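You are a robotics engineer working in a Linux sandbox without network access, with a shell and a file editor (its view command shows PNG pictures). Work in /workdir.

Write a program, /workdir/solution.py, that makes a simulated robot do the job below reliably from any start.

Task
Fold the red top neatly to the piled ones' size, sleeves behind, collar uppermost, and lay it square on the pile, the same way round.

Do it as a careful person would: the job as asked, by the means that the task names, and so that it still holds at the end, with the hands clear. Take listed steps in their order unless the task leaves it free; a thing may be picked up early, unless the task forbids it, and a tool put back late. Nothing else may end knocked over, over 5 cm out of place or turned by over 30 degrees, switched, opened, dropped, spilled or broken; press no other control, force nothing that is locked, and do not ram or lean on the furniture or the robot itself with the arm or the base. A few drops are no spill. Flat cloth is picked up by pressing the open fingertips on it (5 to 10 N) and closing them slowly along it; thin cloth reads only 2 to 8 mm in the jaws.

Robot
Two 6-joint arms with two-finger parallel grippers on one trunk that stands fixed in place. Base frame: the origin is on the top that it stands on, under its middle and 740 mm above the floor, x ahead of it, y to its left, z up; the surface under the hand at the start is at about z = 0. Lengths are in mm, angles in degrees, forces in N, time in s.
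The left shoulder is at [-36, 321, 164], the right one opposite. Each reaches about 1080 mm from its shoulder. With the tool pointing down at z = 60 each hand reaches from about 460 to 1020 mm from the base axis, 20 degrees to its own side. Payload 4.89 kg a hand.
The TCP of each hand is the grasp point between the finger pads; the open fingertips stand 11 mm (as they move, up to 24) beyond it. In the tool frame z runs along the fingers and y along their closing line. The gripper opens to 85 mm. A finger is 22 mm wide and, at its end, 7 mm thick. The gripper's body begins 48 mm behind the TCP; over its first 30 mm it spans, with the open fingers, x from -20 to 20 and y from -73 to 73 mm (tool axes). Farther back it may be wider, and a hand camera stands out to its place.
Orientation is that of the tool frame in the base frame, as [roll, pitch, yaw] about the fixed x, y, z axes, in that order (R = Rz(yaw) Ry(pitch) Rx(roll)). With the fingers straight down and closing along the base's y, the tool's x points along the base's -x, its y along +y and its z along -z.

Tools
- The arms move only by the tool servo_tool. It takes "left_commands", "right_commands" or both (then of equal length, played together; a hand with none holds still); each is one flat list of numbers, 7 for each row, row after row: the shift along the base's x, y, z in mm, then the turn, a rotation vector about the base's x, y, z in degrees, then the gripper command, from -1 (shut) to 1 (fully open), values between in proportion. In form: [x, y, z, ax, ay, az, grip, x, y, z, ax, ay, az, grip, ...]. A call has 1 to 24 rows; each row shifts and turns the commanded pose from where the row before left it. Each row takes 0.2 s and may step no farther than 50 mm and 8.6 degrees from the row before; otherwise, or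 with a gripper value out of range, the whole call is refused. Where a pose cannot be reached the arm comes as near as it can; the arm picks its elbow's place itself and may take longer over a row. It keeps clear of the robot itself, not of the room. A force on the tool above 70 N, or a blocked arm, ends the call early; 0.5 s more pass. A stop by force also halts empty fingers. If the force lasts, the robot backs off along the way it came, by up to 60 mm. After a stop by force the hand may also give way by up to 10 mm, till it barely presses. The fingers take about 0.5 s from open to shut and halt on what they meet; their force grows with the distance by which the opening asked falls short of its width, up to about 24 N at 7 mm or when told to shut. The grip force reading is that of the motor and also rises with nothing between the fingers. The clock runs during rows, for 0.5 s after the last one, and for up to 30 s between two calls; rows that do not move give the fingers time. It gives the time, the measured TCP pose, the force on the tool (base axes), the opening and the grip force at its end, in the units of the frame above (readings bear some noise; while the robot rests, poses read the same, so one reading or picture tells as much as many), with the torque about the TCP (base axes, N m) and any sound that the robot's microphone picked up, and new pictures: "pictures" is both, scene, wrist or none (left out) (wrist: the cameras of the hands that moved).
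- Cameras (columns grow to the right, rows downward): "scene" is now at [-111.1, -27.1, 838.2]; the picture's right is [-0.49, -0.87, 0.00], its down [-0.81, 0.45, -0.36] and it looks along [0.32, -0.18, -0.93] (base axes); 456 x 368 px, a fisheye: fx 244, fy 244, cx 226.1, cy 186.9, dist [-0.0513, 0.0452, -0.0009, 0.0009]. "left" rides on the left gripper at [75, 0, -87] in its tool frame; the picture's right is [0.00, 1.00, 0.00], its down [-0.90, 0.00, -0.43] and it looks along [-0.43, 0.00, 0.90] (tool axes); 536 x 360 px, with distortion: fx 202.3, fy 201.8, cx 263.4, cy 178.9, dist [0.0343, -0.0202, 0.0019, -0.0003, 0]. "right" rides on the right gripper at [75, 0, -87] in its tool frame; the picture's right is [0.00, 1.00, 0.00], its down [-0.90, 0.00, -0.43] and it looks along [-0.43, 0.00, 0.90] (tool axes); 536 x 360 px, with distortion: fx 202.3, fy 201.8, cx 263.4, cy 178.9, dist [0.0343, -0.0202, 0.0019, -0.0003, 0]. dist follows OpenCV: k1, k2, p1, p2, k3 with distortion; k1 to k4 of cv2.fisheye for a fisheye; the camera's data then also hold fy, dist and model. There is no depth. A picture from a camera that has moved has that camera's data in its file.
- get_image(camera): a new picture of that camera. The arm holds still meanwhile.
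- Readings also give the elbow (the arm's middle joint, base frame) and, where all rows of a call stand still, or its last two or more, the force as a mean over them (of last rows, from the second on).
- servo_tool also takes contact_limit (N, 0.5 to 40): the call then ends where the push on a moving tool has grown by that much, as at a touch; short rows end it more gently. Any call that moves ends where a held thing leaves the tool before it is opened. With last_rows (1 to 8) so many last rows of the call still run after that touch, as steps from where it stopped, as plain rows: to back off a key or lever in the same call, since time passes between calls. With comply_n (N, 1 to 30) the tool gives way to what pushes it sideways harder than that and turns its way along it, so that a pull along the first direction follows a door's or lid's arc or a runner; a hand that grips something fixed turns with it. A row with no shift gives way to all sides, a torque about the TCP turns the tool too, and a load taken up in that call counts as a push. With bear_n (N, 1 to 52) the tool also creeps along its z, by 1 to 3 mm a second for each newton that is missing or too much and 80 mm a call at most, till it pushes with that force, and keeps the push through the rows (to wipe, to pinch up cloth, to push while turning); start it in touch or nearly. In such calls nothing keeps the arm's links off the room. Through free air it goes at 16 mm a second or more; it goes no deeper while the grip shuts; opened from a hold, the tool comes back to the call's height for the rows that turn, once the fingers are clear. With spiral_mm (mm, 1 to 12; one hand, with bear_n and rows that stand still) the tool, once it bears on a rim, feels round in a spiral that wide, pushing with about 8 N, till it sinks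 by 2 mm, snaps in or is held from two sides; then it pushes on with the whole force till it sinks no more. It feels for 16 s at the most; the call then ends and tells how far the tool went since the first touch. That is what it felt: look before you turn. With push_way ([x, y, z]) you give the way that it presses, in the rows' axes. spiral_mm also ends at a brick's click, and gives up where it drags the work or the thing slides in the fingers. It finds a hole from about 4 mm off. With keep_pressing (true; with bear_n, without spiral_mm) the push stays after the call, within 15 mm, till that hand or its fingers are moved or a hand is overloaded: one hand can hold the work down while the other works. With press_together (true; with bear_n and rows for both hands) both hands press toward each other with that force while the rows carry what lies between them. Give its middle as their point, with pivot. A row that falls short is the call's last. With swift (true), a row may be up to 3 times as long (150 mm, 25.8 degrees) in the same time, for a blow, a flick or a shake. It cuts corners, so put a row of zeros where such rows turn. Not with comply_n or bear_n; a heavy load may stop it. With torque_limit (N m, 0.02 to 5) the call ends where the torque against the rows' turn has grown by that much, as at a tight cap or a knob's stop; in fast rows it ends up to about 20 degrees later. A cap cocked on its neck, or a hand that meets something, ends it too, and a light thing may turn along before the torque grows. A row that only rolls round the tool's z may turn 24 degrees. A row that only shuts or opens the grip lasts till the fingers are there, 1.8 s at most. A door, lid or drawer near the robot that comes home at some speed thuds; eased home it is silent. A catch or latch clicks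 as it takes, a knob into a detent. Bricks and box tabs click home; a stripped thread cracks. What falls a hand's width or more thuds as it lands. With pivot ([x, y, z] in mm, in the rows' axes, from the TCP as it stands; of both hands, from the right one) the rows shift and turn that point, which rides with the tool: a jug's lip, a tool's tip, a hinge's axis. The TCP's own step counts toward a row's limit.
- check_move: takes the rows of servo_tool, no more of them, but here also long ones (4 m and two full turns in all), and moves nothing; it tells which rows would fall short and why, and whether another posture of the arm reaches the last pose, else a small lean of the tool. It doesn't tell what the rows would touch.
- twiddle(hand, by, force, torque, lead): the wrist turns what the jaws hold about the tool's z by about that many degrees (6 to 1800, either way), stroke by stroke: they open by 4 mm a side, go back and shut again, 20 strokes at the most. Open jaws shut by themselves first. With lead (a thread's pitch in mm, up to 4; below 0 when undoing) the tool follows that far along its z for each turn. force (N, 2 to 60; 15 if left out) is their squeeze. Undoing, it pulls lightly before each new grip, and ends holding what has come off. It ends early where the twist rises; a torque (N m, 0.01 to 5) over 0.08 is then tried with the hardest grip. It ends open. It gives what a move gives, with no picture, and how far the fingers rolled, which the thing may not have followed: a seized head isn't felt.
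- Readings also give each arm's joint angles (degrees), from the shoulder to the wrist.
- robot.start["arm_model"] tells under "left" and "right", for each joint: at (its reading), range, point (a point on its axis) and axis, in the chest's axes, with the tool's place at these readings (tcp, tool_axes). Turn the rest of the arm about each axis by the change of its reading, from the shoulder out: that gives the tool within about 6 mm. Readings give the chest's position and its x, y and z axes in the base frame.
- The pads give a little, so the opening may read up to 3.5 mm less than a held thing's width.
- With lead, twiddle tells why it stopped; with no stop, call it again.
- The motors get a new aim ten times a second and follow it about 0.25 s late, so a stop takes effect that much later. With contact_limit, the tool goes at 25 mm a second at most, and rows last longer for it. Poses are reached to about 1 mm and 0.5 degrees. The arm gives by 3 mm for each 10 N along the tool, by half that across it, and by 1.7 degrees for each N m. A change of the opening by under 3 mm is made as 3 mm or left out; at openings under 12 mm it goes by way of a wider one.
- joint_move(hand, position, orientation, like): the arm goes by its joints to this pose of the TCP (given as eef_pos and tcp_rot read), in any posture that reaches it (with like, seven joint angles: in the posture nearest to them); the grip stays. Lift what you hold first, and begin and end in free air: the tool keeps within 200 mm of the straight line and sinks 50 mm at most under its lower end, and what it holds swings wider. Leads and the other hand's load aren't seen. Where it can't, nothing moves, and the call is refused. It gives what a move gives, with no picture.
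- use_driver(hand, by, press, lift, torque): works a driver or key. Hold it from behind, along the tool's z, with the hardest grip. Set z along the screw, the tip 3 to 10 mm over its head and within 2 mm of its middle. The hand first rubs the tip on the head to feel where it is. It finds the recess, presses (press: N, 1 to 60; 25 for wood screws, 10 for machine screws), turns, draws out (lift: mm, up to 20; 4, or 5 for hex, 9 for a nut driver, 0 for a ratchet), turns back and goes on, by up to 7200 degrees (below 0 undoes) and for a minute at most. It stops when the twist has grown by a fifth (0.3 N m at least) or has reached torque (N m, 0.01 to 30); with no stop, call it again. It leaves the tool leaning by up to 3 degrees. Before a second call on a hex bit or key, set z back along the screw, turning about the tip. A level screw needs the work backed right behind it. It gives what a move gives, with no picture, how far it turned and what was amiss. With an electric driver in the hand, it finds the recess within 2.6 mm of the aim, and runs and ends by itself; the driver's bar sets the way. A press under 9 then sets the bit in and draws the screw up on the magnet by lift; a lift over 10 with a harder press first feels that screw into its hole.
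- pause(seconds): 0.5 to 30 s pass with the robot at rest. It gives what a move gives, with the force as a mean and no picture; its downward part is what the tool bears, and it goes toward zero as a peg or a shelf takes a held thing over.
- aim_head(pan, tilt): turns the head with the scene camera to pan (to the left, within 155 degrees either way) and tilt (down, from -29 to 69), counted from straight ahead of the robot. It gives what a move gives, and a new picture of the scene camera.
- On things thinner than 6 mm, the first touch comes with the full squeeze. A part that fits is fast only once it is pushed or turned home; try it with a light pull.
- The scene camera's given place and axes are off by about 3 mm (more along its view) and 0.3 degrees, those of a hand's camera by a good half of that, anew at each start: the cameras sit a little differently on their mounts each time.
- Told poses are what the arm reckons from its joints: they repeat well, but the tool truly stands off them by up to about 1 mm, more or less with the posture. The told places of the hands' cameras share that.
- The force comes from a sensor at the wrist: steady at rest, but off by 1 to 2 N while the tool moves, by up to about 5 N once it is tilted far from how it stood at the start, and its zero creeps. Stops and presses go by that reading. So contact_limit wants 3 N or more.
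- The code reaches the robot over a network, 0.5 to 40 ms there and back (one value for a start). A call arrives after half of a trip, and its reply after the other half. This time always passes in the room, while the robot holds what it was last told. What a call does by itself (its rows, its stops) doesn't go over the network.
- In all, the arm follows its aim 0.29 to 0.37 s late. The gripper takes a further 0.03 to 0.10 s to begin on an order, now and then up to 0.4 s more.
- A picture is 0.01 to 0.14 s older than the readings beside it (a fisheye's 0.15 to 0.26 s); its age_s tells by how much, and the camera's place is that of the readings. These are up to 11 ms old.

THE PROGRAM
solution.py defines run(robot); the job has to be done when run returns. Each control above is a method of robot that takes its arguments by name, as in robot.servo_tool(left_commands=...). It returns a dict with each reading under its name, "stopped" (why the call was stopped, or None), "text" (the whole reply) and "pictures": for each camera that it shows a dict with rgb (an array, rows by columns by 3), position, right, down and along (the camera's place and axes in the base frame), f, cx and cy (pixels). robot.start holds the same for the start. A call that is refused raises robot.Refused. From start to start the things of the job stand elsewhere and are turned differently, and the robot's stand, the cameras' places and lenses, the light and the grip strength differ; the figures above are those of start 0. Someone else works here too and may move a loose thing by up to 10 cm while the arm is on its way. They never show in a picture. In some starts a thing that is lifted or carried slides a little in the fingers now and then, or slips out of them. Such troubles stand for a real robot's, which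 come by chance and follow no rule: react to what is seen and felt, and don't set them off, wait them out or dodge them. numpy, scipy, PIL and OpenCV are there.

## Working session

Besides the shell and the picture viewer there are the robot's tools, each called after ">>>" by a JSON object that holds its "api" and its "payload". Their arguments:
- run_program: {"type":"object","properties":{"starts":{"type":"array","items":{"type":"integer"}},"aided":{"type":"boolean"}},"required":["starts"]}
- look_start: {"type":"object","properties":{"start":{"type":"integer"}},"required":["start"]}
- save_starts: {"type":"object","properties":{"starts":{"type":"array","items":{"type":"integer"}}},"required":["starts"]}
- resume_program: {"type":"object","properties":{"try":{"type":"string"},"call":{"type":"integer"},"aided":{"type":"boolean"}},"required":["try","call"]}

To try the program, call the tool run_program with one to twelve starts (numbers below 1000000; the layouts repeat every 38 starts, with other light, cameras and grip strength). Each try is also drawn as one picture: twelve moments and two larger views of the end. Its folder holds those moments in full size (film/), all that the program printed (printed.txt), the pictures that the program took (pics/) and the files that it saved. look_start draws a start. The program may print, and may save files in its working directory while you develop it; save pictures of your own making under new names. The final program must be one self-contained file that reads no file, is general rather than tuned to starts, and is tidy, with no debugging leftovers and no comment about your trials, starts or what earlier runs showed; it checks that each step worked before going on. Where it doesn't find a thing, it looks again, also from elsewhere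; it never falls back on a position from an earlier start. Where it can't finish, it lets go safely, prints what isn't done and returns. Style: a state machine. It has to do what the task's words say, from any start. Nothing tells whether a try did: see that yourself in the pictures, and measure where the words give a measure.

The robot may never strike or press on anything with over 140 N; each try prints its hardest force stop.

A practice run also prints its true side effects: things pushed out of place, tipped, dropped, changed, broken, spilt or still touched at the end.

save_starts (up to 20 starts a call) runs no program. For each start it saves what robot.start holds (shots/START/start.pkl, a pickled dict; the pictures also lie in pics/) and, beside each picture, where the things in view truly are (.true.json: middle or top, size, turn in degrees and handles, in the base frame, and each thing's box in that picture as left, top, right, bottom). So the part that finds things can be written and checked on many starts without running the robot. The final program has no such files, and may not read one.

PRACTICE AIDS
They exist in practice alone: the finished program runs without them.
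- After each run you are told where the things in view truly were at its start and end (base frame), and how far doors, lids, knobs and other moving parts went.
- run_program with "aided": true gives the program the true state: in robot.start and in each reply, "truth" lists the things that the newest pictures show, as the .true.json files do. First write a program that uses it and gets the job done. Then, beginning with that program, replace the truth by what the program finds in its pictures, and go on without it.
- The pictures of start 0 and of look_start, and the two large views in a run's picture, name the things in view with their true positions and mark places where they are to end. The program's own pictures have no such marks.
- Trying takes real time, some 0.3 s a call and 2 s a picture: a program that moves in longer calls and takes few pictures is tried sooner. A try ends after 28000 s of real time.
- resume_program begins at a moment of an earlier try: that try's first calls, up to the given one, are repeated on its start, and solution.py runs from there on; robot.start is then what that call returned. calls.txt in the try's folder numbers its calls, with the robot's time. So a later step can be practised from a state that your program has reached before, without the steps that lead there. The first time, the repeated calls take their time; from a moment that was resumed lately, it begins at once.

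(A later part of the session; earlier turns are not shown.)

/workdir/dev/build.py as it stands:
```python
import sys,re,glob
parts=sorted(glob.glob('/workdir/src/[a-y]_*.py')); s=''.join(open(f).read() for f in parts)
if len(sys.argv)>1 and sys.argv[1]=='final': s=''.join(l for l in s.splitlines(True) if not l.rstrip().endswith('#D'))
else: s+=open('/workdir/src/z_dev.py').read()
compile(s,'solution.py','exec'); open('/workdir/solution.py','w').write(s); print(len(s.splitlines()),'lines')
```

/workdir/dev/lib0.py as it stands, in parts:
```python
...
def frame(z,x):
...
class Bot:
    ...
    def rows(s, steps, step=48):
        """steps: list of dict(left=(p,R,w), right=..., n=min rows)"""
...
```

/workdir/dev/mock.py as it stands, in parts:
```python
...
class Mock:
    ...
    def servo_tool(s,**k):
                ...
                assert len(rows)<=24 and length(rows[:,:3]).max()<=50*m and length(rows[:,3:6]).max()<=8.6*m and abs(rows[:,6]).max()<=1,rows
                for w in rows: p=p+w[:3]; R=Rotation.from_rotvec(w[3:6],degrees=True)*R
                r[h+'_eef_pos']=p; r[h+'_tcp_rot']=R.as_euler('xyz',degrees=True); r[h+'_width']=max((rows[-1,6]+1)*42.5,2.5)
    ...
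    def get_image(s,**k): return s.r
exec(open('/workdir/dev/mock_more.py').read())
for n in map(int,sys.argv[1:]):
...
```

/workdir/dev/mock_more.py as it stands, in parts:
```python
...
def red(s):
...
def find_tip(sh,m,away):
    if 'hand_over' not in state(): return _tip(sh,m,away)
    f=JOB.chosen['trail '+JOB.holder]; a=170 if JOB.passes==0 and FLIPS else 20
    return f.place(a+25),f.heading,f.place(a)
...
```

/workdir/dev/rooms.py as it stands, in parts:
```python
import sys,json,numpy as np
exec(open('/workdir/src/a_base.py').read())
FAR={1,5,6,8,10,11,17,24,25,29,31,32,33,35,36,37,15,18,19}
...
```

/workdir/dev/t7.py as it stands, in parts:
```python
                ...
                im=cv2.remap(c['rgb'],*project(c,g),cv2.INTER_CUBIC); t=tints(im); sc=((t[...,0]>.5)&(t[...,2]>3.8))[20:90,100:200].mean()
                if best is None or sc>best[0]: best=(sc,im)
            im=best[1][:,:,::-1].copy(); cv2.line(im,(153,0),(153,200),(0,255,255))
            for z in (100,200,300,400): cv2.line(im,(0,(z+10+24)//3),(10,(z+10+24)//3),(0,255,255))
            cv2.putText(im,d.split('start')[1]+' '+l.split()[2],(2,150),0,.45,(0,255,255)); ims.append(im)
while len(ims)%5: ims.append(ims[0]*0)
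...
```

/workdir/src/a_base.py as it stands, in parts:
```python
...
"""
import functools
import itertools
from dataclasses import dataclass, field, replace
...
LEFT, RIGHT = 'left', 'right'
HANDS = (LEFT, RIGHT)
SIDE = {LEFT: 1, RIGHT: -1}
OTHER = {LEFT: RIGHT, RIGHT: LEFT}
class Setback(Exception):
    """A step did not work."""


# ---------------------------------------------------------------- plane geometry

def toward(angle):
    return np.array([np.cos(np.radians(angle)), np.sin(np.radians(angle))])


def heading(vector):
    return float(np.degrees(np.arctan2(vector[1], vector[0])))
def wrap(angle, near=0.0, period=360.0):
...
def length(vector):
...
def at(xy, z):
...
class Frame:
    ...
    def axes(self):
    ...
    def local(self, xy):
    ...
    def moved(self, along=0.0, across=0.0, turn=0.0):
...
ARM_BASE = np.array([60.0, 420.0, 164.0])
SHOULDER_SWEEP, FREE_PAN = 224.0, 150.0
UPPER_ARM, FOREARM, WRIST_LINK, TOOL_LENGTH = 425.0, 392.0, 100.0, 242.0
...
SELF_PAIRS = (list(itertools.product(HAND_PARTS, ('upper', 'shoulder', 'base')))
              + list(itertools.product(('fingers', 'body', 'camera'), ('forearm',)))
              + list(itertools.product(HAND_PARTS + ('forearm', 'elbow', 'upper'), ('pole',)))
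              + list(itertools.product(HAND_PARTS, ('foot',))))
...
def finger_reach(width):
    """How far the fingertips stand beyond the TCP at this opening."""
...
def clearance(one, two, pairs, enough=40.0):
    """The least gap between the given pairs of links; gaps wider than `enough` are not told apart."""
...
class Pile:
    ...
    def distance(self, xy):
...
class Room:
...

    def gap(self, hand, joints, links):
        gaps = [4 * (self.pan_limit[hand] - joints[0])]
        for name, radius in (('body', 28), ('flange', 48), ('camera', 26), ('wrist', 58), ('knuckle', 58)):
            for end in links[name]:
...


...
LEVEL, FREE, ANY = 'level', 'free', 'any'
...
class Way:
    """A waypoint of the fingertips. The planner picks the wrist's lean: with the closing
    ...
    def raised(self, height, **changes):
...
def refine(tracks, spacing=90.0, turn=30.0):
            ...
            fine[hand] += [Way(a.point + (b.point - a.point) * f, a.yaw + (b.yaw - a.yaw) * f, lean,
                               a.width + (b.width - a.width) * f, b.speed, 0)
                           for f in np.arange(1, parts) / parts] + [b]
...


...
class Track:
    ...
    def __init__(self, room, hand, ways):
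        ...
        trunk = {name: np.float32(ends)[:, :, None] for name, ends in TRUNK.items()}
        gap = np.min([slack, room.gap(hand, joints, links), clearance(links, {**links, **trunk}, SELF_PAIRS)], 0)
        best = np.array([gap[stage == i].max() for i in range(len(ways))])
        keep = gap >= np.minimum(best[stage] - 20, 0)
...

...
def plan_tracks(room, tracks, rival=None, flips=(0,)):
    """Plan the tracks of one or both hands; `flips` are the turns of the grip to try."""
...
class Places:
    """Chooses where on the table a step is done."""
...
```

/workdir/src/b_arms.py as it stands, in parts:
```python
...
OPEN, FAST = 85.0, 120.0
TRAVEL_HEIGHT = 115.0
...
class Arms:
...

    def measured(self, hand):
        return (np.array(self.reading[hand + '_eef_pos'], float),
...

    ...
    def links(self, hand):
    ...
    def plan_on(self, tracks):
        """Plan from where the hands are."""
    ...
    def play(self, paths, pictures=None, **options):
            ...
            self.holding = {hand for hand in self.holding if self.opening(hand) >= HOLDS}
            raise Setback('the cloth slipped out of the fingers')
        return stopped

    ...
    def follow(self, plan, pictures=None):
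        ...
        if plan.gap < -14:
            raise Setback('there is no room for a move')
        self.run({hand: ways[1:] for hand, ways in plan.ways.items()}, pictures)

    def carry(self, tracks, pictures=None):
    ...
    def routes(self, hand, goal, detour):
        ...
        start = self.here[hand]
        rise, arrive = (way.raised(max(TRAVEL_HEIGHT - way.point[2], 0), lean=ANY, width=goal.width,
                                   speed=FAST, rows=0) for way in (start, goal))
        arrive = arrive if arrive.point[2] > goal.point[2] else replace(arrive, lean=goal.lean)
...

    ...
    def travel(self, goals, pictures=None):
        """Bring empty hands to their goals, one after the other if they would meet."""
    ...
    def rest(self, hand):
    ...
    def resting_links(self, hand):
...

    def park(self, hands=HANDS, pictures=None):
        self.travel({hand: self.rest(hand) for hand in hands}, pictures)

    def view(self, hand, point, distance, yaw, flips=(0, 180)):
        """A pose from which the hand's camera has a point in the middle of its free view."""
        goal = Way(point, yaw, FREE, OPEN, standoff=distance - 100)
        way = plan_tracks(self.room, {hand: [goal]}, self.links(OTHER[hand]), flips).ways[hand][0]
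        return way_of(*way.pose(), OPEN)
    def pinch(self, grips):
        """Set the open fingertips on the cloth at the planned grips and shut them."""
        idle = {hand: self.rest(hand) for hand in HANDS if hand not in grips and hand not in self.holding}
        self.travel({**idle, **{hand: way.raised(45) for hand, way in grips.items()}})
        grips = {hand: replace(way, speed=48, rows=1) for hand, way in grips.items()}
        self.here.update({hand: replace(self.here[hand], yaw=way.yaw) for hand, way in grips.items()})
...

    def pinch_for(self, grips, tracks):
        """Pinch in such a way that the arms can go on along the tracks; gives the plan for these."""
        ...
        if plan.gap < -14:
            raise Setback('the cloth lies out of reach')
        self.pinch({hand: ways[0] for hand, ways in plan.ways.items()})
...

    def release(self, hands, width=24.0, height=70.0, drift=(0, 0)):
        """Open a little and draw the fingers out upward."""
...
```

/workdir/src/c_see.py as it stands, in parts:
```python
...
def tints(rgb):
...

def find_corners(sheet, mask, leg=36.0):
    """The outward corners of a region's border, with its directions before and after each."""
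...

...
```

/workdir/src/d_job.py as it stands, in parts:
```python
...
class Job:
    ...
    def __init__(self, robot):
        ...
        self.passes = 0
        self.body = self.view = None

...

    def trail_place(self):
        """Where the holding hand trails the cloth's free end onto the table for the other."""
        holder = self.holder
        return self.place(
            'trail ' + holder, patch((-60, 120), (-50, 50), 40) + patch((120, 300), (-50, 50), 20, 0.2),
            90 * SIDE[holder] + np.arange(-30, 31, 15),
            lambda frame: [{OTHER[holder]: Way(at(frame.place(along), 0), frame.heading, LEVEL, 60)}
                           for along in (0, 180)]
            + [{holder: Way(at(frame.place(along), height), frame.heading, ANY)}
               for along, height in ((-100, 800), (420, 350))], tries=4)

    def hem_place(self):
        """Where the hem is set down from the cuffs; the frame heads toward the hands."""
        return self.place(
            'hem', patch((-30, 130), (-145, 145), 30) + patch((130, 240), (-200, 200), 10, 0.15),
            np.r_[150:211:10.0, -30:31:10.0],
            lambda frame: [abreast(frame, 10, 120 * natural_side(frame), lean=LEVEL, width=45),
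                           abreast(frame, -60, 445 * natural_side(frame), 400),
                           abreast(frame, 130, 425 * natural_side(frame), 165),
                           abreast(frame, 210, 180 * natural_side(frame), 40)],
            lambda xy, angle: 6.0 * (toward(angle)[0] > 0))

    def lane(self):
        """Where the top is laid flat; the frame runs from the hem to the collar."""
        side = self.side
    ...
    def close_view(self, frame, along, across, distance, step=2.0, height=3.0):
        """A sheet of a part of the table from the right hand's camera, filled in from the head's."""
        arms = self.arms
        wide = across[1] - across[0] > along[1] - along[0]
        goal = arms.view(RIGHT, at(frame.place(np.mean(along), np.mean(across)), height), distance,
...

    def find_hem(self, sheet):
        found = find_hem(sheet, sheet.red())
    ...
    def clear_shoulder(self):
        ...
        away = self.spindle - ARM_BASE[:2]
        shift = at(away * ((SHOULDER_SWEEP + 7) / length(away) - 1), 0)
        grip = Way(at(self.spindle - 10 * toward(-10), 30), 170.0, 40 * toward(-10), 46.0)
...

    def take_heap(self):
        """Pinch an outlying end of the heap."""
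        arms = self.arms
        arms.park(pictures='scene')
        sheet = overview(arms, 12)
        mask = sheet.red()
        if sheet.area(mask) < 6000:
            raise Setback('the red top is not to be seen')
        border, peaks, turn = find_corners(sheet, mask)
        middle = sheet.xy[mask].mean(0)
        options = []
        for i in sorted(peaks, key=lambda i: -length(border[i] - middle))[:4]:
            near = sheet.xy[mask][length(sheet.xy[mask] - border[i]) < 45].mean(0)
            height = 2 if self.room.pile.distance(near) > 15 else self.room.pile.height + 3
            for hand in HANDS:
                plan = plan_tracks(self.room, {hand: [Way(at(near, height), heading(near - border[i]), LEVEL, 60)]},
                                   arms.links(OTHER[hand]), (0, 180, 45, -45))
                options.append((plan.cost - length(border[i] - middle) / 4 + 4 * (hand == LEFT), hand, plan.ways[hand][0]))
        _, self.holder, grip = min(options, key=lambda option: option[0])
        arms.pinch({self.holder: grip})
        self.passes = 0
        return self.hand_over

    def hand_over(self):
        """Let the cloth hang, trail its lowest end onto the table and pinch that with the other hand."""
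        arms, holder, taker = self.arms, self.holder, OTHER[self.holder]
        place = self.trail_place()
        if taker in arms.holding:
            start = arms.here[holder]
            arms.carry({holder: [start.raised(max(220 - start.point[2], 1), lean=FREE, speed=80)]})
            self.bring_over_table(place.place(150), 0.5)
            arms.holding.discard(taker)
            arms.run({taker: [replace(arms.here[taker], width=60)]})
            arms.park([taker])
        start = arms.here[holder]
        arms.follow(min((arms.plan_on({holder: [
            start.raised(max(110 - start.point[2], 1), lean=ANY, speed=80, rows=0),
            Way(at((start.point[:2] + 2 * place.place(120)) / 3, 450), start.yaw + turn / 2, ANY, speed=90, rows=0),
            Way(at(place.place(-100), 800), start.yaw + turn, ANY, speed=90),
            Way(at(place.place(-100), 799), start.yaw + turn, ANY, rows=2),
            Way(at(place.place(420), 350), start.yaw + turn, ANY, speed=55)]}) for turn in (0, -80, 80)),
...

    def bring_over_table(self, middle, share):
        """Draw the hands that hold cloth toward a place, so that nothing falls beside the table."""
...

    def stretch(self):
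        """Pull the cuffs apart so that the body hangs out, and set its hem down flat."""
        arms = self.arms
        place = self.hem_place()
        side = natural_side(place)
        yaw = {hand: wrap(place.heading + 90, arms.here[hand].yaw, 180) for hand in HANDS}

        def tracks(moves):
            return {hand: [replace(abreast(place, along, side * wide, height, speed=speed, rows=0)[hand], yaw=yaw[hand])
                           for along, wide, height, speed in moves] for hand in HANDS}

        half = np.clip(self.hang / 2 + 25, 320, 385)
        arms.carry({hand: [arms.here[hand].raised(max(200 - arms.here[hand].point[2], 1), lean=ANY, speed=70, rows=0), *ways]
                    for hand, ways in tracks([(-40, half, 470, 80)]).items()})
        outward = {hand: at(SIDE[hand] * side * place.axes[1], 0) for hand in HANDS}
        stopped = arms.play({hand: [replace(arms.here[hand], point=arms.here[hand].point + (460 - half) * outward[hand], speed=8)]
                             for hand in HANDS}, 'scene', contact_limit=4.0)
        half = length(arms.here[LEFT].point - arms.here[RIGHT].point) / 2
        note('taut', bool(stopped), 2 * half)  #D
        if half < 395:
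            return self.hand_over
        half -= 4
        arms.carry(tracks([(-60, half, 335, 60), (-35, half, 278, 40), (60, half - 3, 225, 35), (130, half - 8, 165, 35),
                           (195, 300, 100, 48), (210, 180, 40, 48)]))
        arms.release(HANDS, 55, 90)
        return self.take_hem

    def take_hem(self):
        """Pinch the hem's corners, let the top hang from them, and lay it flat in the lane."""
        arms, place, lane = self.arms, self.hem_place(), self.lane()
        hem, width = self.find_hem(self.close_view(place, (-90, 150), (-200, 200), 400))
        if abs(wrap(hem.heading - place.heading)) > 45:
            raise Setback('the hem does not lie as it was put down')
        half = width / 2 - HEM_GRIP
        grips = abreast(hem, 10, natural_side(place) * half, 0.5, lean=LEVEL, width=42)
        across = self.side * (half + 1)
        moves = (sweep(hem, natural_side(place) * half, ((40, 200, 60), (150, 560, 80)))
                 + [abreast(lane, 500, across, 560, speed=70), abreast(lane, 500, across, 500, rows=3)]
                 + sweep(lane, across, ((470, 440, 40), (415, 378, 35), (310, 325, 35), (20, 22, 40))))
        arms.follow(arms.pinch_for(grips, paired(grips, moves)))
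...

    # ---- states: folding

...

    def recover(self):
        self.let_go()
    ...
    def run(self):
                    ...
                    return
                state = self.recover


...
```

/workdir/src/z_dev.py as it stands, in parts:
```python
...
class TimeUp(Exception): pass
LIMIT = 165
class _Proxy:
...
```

View /workdir/dev/v.png

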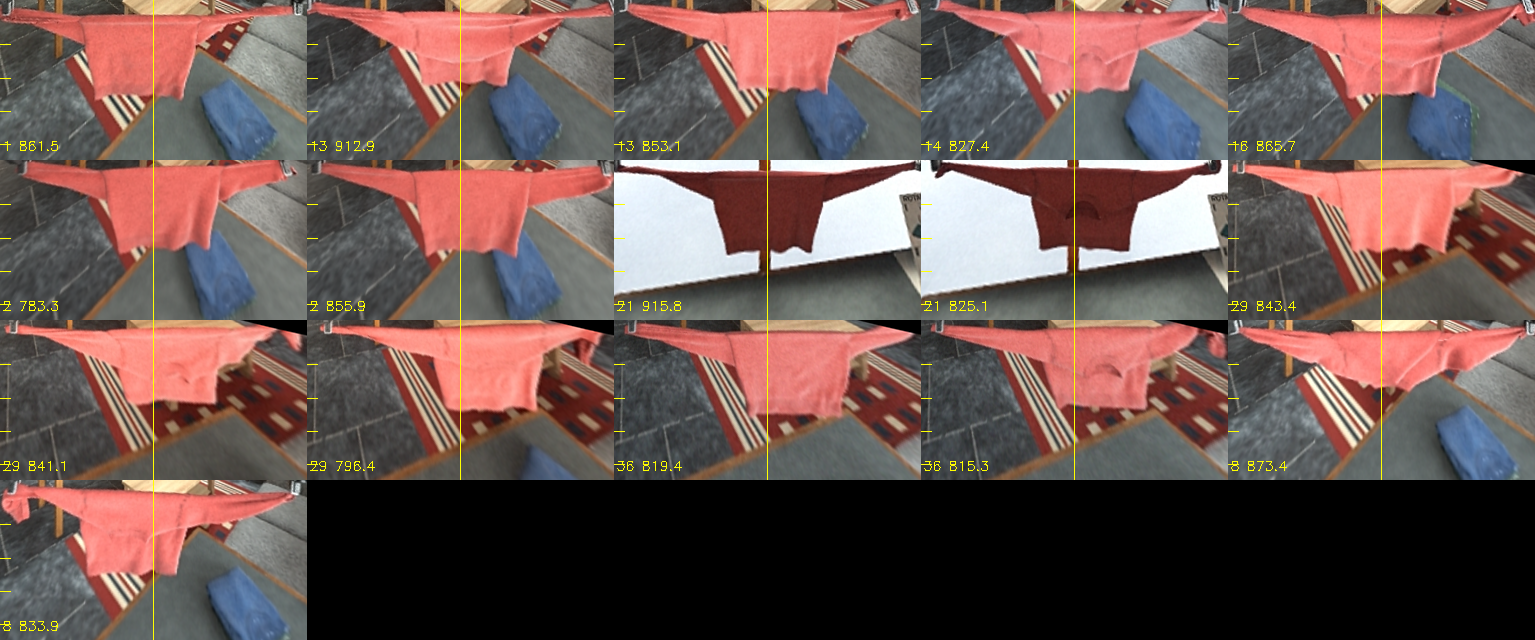

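```bash
cd /workdir && python3 - <<'E'
def sub(s,a,b,n=1):
    assert s.count(a)>=1,a
    return s.replace(a,b)
def between(s,a,b,new):
    i=s.index(a); j=s.index(b,i); return s[:i]+new+s[j:]
p='src/a_base.py'; s=open(p).read()
s=sub(s,'''    """A step did not work."""
''','''    """A step did not work."""


class NoRoom(Setback):
    """A move was not begun because the arms have no room for it."""


class Slip(Setback):
    """A hand lost the cloth."""
''')
s=sub(s,"SHOULDER_SWEEP, FREE_PAN = 224.0, 150.0","SHOULDER_SWEEP, FREE_PAN = 218.0, 150.0")
s=sub(s,"""                               a.width + (b.width - a.width) * f, b.speed, 0)""","""                               b.width, b.speed, 0)""")
s=sub(s,'''    def gap(self, hand, joints, links):
        gaps = [4 * (self.pan_limit[hand] - joints[0])]
''','''    def gap(self, hand, joints, links, fingertips=()):
        gaps = [4 * (self.pan_limit[hand] - joints[0])]
        if self.pile is not None:
            gaps += [2 * np.maximum(self.pile.distance(tip) - 14, tip[:, 2] - self.pile.height + 5) for tip in fingertips]
''')
s=sub(s,'''        gap = np.min([slack, room.gap(hand, joints, links), clearance(links, {**links, **trunk}, SELF_PAIRS)], 0)
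''','''        widths = np.array([way.width for way in ways], float)[stage, None]
        fingertips = [tcps + finger_reach(widths) * turns[..., 2] + sign * (widths / 2 + 4) * turns[..., 1]
                      for sign in (1, -1)]
        gap = np.min([slack, room.gap(hand, joints, links, fingertips),
                      clearance(links, {**links, **trunk}, SELF_PAIRS)], 0)
''')
open(p,'w').write(s)

p='src/b_arms.py'; s=open(p).read()
s=sub(s,"raise Setback('the cloth slipped out of the fingers')","raise Slip('the cloth slipped out of the fingers')")
s=sub(s,"raise Setback('there is no room for a move')","raise NoRoom('there is no room for a move')")
s=sub(s,"raise Setback('the cloth lies out of reach')","raise NoRoom('the cloth lies out of reach')")
s=sub(s,'''    def measured(self, hand):''','''    def force(self, hand):
        return np.array(self.reading[hand + '_wrist_force'], float)

    def measured(self, hand):''')
s=sub(s,"""        self.travel({**idle, **{hand: way.raised(45) for hand, way in grips.items()}})
""","""        self.travel({**idle, **{hand: way.raised(45, lean=ANY, liked=np.array(way.lean)) for hand, way in grips.items()}})
""")
s=sub(s,'''    def pinch_for(self, grips, tracks):''','''    def pinch_any(self, options, flips=(0, 180, 25, -25)):
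        """Pinch at the best of (hand, grip, extra cost); tells which hand did."""
        rated = []
        for hand, grip, extra in options:
            column = [grip.raised(TRAVEL_HEIGHT, lean=FREE), grip.raised(45, lean=FREE), grip]
            rival = self.links(OTHER[hand]) if OTHER[hand] in self.holding else self.resting_links(OTHER[hand])
            plan = plan_tracks(self.room, {hand: column}, rival, flips)
            if plan.gap > -14:
                rated.append((plan.cost + extra, hand, plan.ways[hand][-1]))
        for _, hand, grip in sorted(rated, key=lambda option: option[0])[:3]:
            with contextlib.suppress(NoRoom):
                self.pinch({hand: grip})
                return hand
        raise NoRoom('the cloth lies out of reach')

    def pinch_for(self, grips, tracks):''')
s=sub(s,"""        rise, arrive = (way.raised(max(TRAVEL_HEIGHT - way.point[2], 0), lean=ANY, width=goal.width,
                                   speed=FAST, rows=0) for way in (start, goal))""","""        rise, arrive = (way.raised(max(TRAVEL_HEIGHT - way.point[2], 0), lean=ANY, width=goal.width,
                                   speed=FAST, rows=0, liked=None) for way in (start, goal))""")
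open(p,'w').write(s)
p='src/a_base.py'; s=open(p).read()
s=sub(s,"import functools\n","import contextlib\nimport functools\n")
open(p,'w').write(s)

p='src/c_see.py'; s=open(p).read()
s=sub(s,'''def find_corners(''','''def find_hanging_body(camera, middle, sideways):
    """The body that hangs between the hands: its offset from their middle, its width and its depth."""
    across, drop = np.arange(-300, 301, 3.0), np.arange(75, 400, 3.0)
    points = middle + across[:, None] * sideways - drop[:, None, None] * [0, 0, 1]
    tint = cv2.GaussianBlur(tints(cv2.remap(camera['rgb'], *project(camera, points), cv2.INTER_LINEAR)), (0, 0), 1)
    central = abs(across) < 40
    redness, _, brightness = np.moveaxis(tint - np.median(tint[:20, central], (0, 1)), -1, 0)
    cloth = (abs(redness) < 0.3) & (abs(brightness) < 0.42) & (tint[..., 0] > 0.3)
    cloth = cv2.morphologyEx(cloth.astype(np.uint8), cv2.MORPH_CLOSE, np.ones((7, 1), np.uint8))
    depths = drop[0] + 3 * np.cumprod(cloth, 0).sum(0)
    depth = np.median(depths[central])
    body = across[abs(depths - depth) < 35]
    return (np.median(body), 3.0 * len(body), depth) if len(body) else (0.0, 0.0, depth)


def find_corners(''')
open(p,'w').write(s)

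p='src/d_job.py'; s=open(p).read()
s=between(s,"    def trail_place(self):","    def lane(self):",'''    def trail_place(self):
        """Where the holding hand trails the cloth's free end onto the table, in sight and in reach of the other."""
        holder = self.holder
        return self.place(
            'trail ' + holder, patch((-50, 140), (-50, 50), 45) + patch((140, 300), (-50, 50), 20, 0.2),
            90 * SIDE[holder] + np.arange(-37.5, 31, 7.5),
            lambda frame: [{OTHER[holder]: Way(at(frame.place(along), height), frame.heading, LEVEL, 60)}
                           for along, height in ((0, 0), (0, 60), (150, 0))]
            + [{holder: Way(at(frame.place(along), height), frame.heading, ANY)}
               for along, height in ((-100, 800), (420, 350), (560, 390))],
            lambda xy, angle: (length(xy - [180, -110 * SIDE[holder]]) / 70) ** 2, tries=4)

    def hem_place(self):
        """Where the hem is set down from the cuffs; the frame heads toward the hands."""
        return self.place(
            'hem', patch((-15, 130), (-145, 145), 55, 0.5) + patch((130, 240), (-240, 240), 10, 0.15),
            np.r_[150:211:10.0, -30:31:10.0],
            lambda frame: [abreast(frame, 10, 120 * natural_side(frame), lean=LEVEL, width=45),
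                           abreast(frame, -60, 445 * natural_side(frame), 400),
                           abreast(frame, 130, 425 * natural_side(frame), 165),
                           abreast(frame, 210, 180 * natural_side(frame), 65)],
            lambda xy, angle: 6.0 * (toward(angle)[0] > 0))

''')
s=sub(s,"(SHOULDER_SWEEP + 7)","(SHOULDER_SWEEP + 21)")
s=sub(s,'''    def find_hem(self, sheet):''','''    def watch_pile(self):
        """If the head sees that the pile has been moved, choose the places of work anew."""
        pile, sheet = self.room.pile, overview(self.arms, 42)
        mask = sheet.blue()
        if sheet.area(mask) > 0.85 * pile.length * pile.width and np.mean(pile.distance(sheet.xy[mask]) > 20) > 0.05:
            pile.frame = fit_rectangle(sheet, mask, pile.frame.heading)[0]
            note('PILE MOVED', pile)  #D
            self.places, self.chosen = Places(self.room), {}

    def find_hem(self, sheet):''')
s=between(s,"    def take_heap(self):","    def bring_over_table(",'''    def take_heap(self):
        """Pinch an outlying end of the heap."""
        arms, pile = self.arms, self.room.pile
        arms.park(pictures='scene')
        self.watch_pile()
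        sheet = overview(arms, 12)
        mask = sheet.red()
        if sheet.area(mask) < 6000:
            raise Setback('the red top is not to be seen')
        border, peaks, _ = find_corners(sheet, mask)
        points = sheet.xy[mask]
        middle = points.mean(0)
        ends = sorted(border[peaks], key=lambda end: -length(end - middle))[:4] + [points[length(points - middle).argmin()]]
        options = []
        for end in ends:
            near = points[length(points - end) < 45].mean(0)
            grip = Way(at(near, 2 if pile.distance(near) > 0 else pile.height + 3), heading(near - end), LEVEL, 60)
            options += [(hand, grip, 4 * (hand == LEFT) - length(end - middle) / 4) for hand in HANDS]
        self.holder, self.passes = arms.pinch_any(options, (0, 180, 60, -60)), 0
        return self.hand_over

    def hand_over(self):
        """Let the cloth hang, trail its lowest end onto the table and pinch that with the other hand."""
        arms, holder, taker = self.arms, self.holder, OTHER[self.holder]
        place = self.trail_place()
        if taker in arms.holding:
            start = arms.here[holder]
            arms.carry({holder: [start.raised(max(220 - start.point[2], 1), lean=FREE, speed=80)]})
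            self.bring_over_table(place.place(150), 0.5)
            arms.holding.discard(taker)
            arms.run({taker: [replace(arms.here[taker], width=60)]})
        arms.park([taker])
        start = arms.here[holder]
        along, height = (560, 390) if self.passes else (420, 350)
        arms.follow(min((arms.plan_on({holder: [
            start.raised(max(110 - start.point[2], 1), lean=ANY, speed=80, rows=0),
            Way(at((start.point[:2] + 2 * place.place(120)) / 3, max(450, start.point[2])), start.yaw + turn / 2, ANY,
                speed=90, rows=0),
            Way(at(place.place(-100), 800), start.yaw + turn, ANY, speed=90),
            Way(at(place.place(-100), 799), start.yaw + turn, ANY, rows=2),
            Way(at(place.place(along), height), start.yaw + turn, ANY, speed=60)]}) for turn in (0, -80, 80)),
            key=lambda plan: plan.cost), 'scene')
        for look in range(3):
            sheet = Sheet(arms, 'scene', place, (-200, 480), (-190, 190), 3, 3)
            mask = sheet.red()
            grip, way, end = find_tip(sheet, mask, place.place(900)) if mask.any() else (None, None, None)
            snap('tip', sheet, end is not None and [grip, end] or None)  #D
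            if end is not None and (place.local(end)[0] > -20 or look == 2):
                break
            if end is None:
                height -= 100
            else:
                along, height = np.add((along, height), 0.55 * (40 - place.local(end)[0]))
            arms.carry({holder: [replace(arms.here[holder], point=at(place.place(along), height), lean=ANY)]}, 'scene')
        else:
            raise Setback('the end of the cloth is not to be seen')
        self.hang = length(end - arms.here[holder].point[:2]) + height - 60
        note('tip', place.local(end), way - place.heading, 'hang', self.hang)  #D
        self.holder = arms.pinch_any([(taker, Way(at(grip, 1), way, LEVEL, 64), 0)])
        self.passes += 1
        if self.passes > 6:
            raise Setback('the cuffs were not found')
        return self.stretch if self.passes > 1 and self.hang > 660 else self.hand_over

''')
s=between(s,"    def stretch(self):","    def take_hem(self):",'''    def stretch(self):
        """Pull the cuffs apart so that the body hangs out, and set its hem down flat."""
        arms = self.arms
        self.laid = place = self.hem_place()
        side = natural_side(place)
        yaw = {hand: wrap(place.heading + 90, arms.here[hand].yaw, 180) for hand in HANDS}
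        sideways = at(place.axes[1], 0)

        def tracks(frame, moves):
            return {hand: [replace(abreast(frame, along, side * wide, height, speed=speed, rows=0)[hand], yaw=yaw[hand])
                           for along, wide, height, speed in moves] for hand in HANDS}

        def tension():
            return side * (arms.force(RIGHT) - arms.force(LEFT)) @ sideways / 2

        half = np.clip(self.hang / 2 - 60, 290, 345)
        arms.carry({hand: [arms.here[hand].raised(max(200 - arms.here[hand].point[2], 1), lean=ANY, speed=70, rows=0), *ways]
                    for hand, ways in tracks(place, [(-40, half, 470, 80)]).items()})
        slack = tension()
        while half < 450 and tension() - slack < 2.2:
            half += 26 if tension() - slack < 0.9 else 13
            arms.carry(tracks(place, [(-40, half, 470, 30)]))
            note('   pull', 2 * half, tension() - slack)  #D
        offset, width, depth = find_hanging_body(arms.look('scene'), at(place.place(-40), 470), sideways)
        note('taut', 2 * half, 'slack', slack, 'body', offset, width, depth)  #D
        if half < 375 or not 225 < width < 350 or not 190 < depth < 350:
            return self.hand_over
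        centred = place.moved(across=-offset)
        arms.carry(tracks(centred, [(-50, half, depth + 85, 60), (-30, half, depth + 25, 40), (60, half - 3, depth - 30, 35),
                                    (130, half - 8, depth / 2 + 40, 35)])
                   | {}) if False else None  #D
        down = tracks(centred, [(-50, half, depth + 85, 60), (-30, half, depth + 25, 40), (60, half - 3, depth - 30, 35),
                                (130, half - 8, depth / 2 + 40, 35), (195, 300, 110, 48)])
        inward = tracks(place, [(210, 180, 65, 48)])
        arms.carry({hand: down[hand] + inward[hand] for hand in HANDS})
        arms.release(HANDS, 55, 70)
        return self.take_hem

''')
s=between(s,"        arms.carry(tracks(centred, [(-50","        down = tracks(","")
s=sub(s,'''        arms, place, lane = self.arms, self.hem_place(), self.lane()
        hem, width = self.find_hem(self.close_view(place, (-90, 150), (-200, 200), 400))
''','''        arms, place = self.arms, self.laid
        hem, width = self.find_hem(self.close_view(place, (-90, 150), (-200, 200), 400))
        self.watch_pile()
        lane = self.lane()
''')
s=sub(s,"self.body = self.view = None","self.laid = self.body = self.view = None")
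s=between(s,'''        arms = self.arms
        plans = {hand: plan_tracks(self.room, {hand: [self.cuff_grip''',"    # ---- states: folding",'''        self.holder = self.arms.pinch_any([(hand, self.cuff_grip(-self.side * SIDE[hand]), 0) for hand in HANDS])
        self.passes = 1
        return self.hand_over

''')
s=sub(s,'''                state = self.recover
''','''                state = self.hang_again if isinstance(trouble, Slip) and self.arms.holding else self.recover
''')
s=sub(s,'''    def recover(self):''','''    def hang_again(self):
        """One hand has lost the cloth: go on from the one that still holds it."""
        self.holder, = self.arms.holding
        self.passes = 0 if self.passes < 2 else 1
        return self.hand_over

    def recover(self):''')
open(p,'w').write(s)
p='src/b_arms.py'; s=open(p).read()
s=sub(s,'''    def park(self, hands=HANDS, pictures=None):
        self.travel({hand: self.rest(hand) for hand in hands}, pictures)
''','''    def park(self, hands=HANDS, pictures=None):
        goals = {hand: self.rest(hand) for hand in hands if length(self.here[hand].point - self.rest(hand).point) > 10}
        if goals:
            self.travel(goals, pictures)
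        else:
            self.pictures = {}
''')
open(p,'w').write(s)

p='dev/mock.py'; s=open(p).read()
s=sub(s,"                for w in rows:","                assert h not in JOB.arms.holding or rows[:,6].max()<-.99,'opens'\n                for w in rows:")
s=sub(s,"        s.t+=","        d=np.array(r['left_eef_pos'])-r['right_eef_pos']; f=max(length(d)-800,0)*.04*d/length(d); r['left_wrist_force']=-f; r['right_wrist_force']=f\n        s.t+=")
open(p,'w').write(s)
open('dev/mock_more.py','a').write("def find_hanging_body(*a): return 40,290,260\nJob.watch_pile=lambda s:None\n")
p='dev/mock_more.py'; s=open(p).read()
s=sub(s,"a=170 if JOB.passes==0 and FLIPS else 20","a=90 if JOB.passes==0 else 0")
open(p,'w').write(s)
p='src/z_dev.py'; s=open(p).read()
s=s.replace("LIMIT = 165","LIMIT = 200")
open(p,'w').write(s)
E
cat > dev/t7b.py <<'E'
s=open('/workdir/dev/t7.py').read().replace("best=(sc,im)","best=(sc,im,find_hanging_body(c,mid-[0,0,24],u))").replace("ims.append(im)","ims.append(im); print(d.split('start')[1],l.split()[2],np.array(best[2]),end=' | ')").replace(">780",">600")
exec(s)
E
python3 dev/t7b.py; echo; python3 dev/build.py; (python3 dev/mock.py 2 10 29 21 13 3 2>&1 | tail -5); grep -E "=====|plan |place |PRINT|cpu|Trace" /tmp/mock/log.txt | cut -c1-200 | uniq | awk '/=====/{n=0} n++<14'
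```

```text
1 690.3 [ 48. 273. 258.] | 1 861.5 [ 48. 273. 258.] | 10 736.5 [-117.  315.  273.] | 13 763.7 [ -8. 258. 213.] | 13 912.9 [-10. 258. 216.] | 13 747.3 [-45. 273. 234.] | 13 853.1 [-45. 273. 234.] | 14 827.4 [-28. 264. 243.] | 14 750.0 [-102.  261.  216.] | 16 725.1 [-22. 264. 246.] | 16 865.7 [-26. 264. 252.] | 2 783.3 [-24. 279. 231.] | 2 855.9 [-30. 279. 237.] | 21 915.8 [-14. 240. 237.] | 21 675.0 [-117.  237.  225.] | 21 825.1 [-33. 261. 222.] | 26 774.6 [-28. 174. 273.] | 29 843.4 [-46. 294. 237.] | 29 738.2 [-45. 273. 210.] | 29 841.1 [-50. 276. 210.] | 29 719.9 [-106.  264.  222.] | 29 796.4 [-90. 279. 237.] | 36 736.8 [-86. 300. 249.] | 36 819.4 [-82. 300. 249.] | 36 749.7 [-60. 237. 249.] | 36 815.3 [-62. 270. 225.] | 8 873.4 [ -9. 303. 168.] | 8 833.9 [ 66. 273. 249.] | 
1560 lines
stretch: there is no room for a move
stretch: there is no room for a move
stretch: there is no room for a move
stretch: there is no room for a move
Not done: the top is not folded on the pile.
===== 2
  plan 205 -5 -4.6 wrist/upper right 14 16 [-111.  309.  155.] [39. -7.] [ 79.  32.  81. 113. 130. -91.]
place trail right [180.  80.] -75.0 2
place trail left [ 180. -120.] 75.0 2
place hem [340.  20.] 180.0 10
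  plan 236 -12 -12.2 fingers-base left 9 12 [145. 360. 110.] [ 49. -32.] [ 10.  -8. 137.  72.  70. -69.]
  plan 110 -4 -4.3 room right 3 5 [ 130. -160.   95.] [19. 20.] [ 45. -10. 130.  93.  90. 136.]
place lane [100. 300.] -52.5 6
  plan 111 2 2.4 body/shoulder right 3 5 [ 16. 210.  52.] [ 26. -32.] [ 67.  24. 123. 170. 126.  37.]
cpu 12.6
===== 10
place trail right [180.  80.] -60.0 2
place trail left [ 180. -120.] 75.0 2
place hem [420. -20.] 210.0 2
  plan 320 -15 -14.7 fingers-shoulder left 7 12 [ 73. 320. 170.] [ -8. -52.] [ 67. -21. 133.  64.  66.  18.]
PRINT stretch: there is no room for a move
  plan 320 -15 -14.7 fingers-shoulder left 7 12 [ 73. 320. 170.] [ -8. -52.] [ 67. -21. 133.  64.  66.  18.]
PRINT stretch: there is no room for a move
  plan 320 -15 -14.7 fingers-shoulder left 7 12 [ 73. 320. 170.] [ -8. -52.] [ 67. -21. 133.  64.  66.  18.]
PRINT stretch: there is no room for a move
  plan 320 -15 -14.7 fingers-shoulder left 7 12 [ 73. 320. 170.] [ -8. -52.] [ 67. -21. 133.  64.  66.  18.]
PRINT stretch: there is no room for a move
  plan 320 -15 -14.7 fingers-shoulder left 7 12 [ 73. 320. 170.] [ -8. -52.] [ 67. -21. 133.  64.  66.  18.]
PRINT stretch: there is no room for a move
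===== 29
place trail right [180.  80.] -75.0 2
place trail left [ 180. -120.] 75.0 2
place hem [340. -20.] 180.0 1
  plan 26 4 4.2 fingers-base left 8 12 [178. 384. 140.] [ 30. -26.] [  3. -28. 138.  77.  67. -80.]
place lane [140. 200.] -52.5 4
cpu 10.1
===== 21
place trail right [440.  60.] -112.5 17
place trail left [ 220. -140.] 52.5 4
place hem [580. -20.] 170.0 0
place lane [ 740. -120.] -180.0 0
  plan 168 -2 -1.9 camera/upper right 5 7 [225. 195. 256.] [-8. -0.] [ 66.  18.  82. 103.  83.  57.]
  plan 163 -2 -1.9 camera/upper right 0 11 [225. 195. 256.] [-8. -0.] [ 66.  18.  82. 103.  83.  57.]
cpu 12.1
===== 13
  plan 332 -2 -1.6 upper/wrist left 13 15 [349. 765. 330.] [0. 0.] [-67.  -8.  99.  90.  90. -67.]
place trail right [180. 100.] -60.0 3
place trail left [ 180. -120.] 75.0 2
place hem [340.  20.] 180.0 3
  plan 235 -12 -12.2 fingers-base left 9 12 [145. 360. 110.] [ 49. -32.] [ 10.  -8. 137.  72.  70. -69.]
  plan 81 0 -0.3 room right 3 5 [ 130. -160.   95.] [19. 20.] [ 45. -10. 130.  93.  90. -44.]
place lane [ 120. -240.] 52.5 4
  plan 56 5 4.8 body-forearm right 8 9 [ 330. -100.   46.] [-49.  58.] [  64.   31.  111.   84.   27. -169.]
  plan 116 -6 -5.8 room right 3 5 [ 229. -298.   52.] [22. 13.] [  9. -15. 142. 102.  81.  49.]
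cpu 12.4
===== 3
place trail right [180.  80.] -75.0 2
place trail left [ 180. -120.] 75.0 2
place hem [340.   0.] 180.0 8
  plan 142 1 0.5 fingers-base left 9 12 [145. 340. 110.] [ 45. -39.] [ 19.  -5. 135.  72.  71. -61.]
place lane [ 100. -260.] 52.5 9
cpu 10.4
```

```bash
cd /workdir && cat > dev/ed.py <<'E'
def sub(s,a,b):
    assert s.count(a)>=1,a
    return s.replace(a,b)
def between(s,a,b,new):
    i=s.index(a); j=s.index(b,i); return s[:i]+new+s[j:]
class F:
    def __init__(s,p): s.p='/workdir/'+p; s.t=open(s.p).read()
    def sub(s,a,b): s.t=sub(s.t,a,b); return s
    def between(s,a,b,n): s.t=between(s.t,a,b,n); return s
    def __enter__(s): return s
    def __exit__(s,e,*a):
        if e is None: open(s.p,'w').write(s.t)
E
python3 - <<'E'
exec(open('/workdir/dev/ed.py').read())
with F('src/d_job.py') as f:
    f.between("        centred = place.moved(across=-offset)","        arms.release(HANDS, 55, 70)",'''        plans = []
        for short, centring in ((0, 1), (30, 1), (55, 0.6)):
            down = tracks(place.moved(across=-centring * offset), [
                (-50, half, depth + 85, 60), (-30, half, depth + 25, 40), (60 - short / 3, half - 3, depth - 30, 35),
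                (130 - short, half - 8, depth / 2 + 45, 35)])
            inward = tracks(place, [(180 - short / 2, 270, 130, 48), (210 - short / 2, 175, 65, 48)])
            plan = arms.plan_on({hand: down[hand] + inward[hand] for hand in HANDS})
            plans.append((plan.cost + short, plan))
            if plan.gap > 4:
                break
        arms.follow(min(plans, key=lambda option: option[0])[1])
''')
    f.sub("abreast(frame, 130, 425 * natural_side(frame), 165)","abreast(frame, 120, 445 * natural_side(frame), 170)")
    f.sub("abreast(frame, 210, 180 * natural_side(frame), 65)","abreast(frame, 210, 175 * natural_side(frame), 65)")
E
python3 dev/build.py; (python3 dev/mock.py 2 10 13 36 14 16 2>&1 | tail -5); grep -E "=====|plan |place |PRINT|cpu|Trace" /tmp/mock/log.txt | cut -c1-200 | uniq | awk '/=====/{n=0} n++<14'
```

```text
1566 lines
===== 2
  plan 205 -5 -4.6 wrist/upper right 14 16 [-111.  309.  155.] [39. -7.] [ 79.  32.  81. 113. 130. -91.]
place trail right [180.  80.] -75.0 2
place trail left [ 180. -120.] 75.0 2
place hem [320. -20.] 180.0 4
place lane [100. 300.] -52.5 6
  plan 111 2 2.4 body/shoulder right 3 5 [ 16. 210.  52.] [ 26. -32.] [ 67.  24. 123. 170. 126.  37.]
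cpu 14.1
===== 10
place trail right [180.  80.] -60.0 2
place trail left [ 180. -120.] 75.0 2
place hem [320. -20.] 180.0 2
place lane [ 100. -280.] 45.0 5
  plan 239 -1 -0.9 wrist/upper left 3 5 [  28. -180.   52.] [11.  6.] [ 74.  21. 109. 133. 103.  30.]
cpu 11.7
===== 13
  plan 332 -2 -1.6 upper/wrist left 13 15 [349. 765. 330.] [0. 0.] [-67.  -8.  99.  90.  90. -67.]
place trail right [180. 100.] -60.0 3
place trail left [ 180. -120.] 75.0 2
place hem [340.  20.] 180.0 1
place lane [ 120. -240.] 52.5 4
  plan 55 5 4.8 body-forearm right 8 9 [ 330. -100.   46.] [-49.  58.] [  64.   31.  111.   84.   27. -169.]
  plan 116 -6 -5.8 room right 3 5 [ 229. -298.   52.] [22. 13.] [  9. -15. 142. 102.  81.  49.]
cpu 12.1
===== 36
place trail right [180. 100.] -75.0 2
place trail left [ 180. -120.] 75.0 2
place hem [320. -20.] 180.0 1
place lane [140. 200.] -52.5 4
cpu 11.4
===== 14
place trail right [180. 120.] -82.5 2
place trail left [ 180. -120.] 75.0 2
place hem [320.   0.] 180.0 1
place lane [ 100. -240.] 45.0 4
cpu 11.6
===== 16
  plan 358 -3 -2.8 upper/wrist left 13 15 [349. 765. 330.] [0. 0.] [-67.  -8.  99.  90.  90. -67.]
place trail right [180.  80.] -75.0 2
place trail left [ 180. -120.] 75.0 2
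place hem [320.  20.] 180.0 1
place lane [ 120. -240.] 52.5 5
cpu 12.7
```

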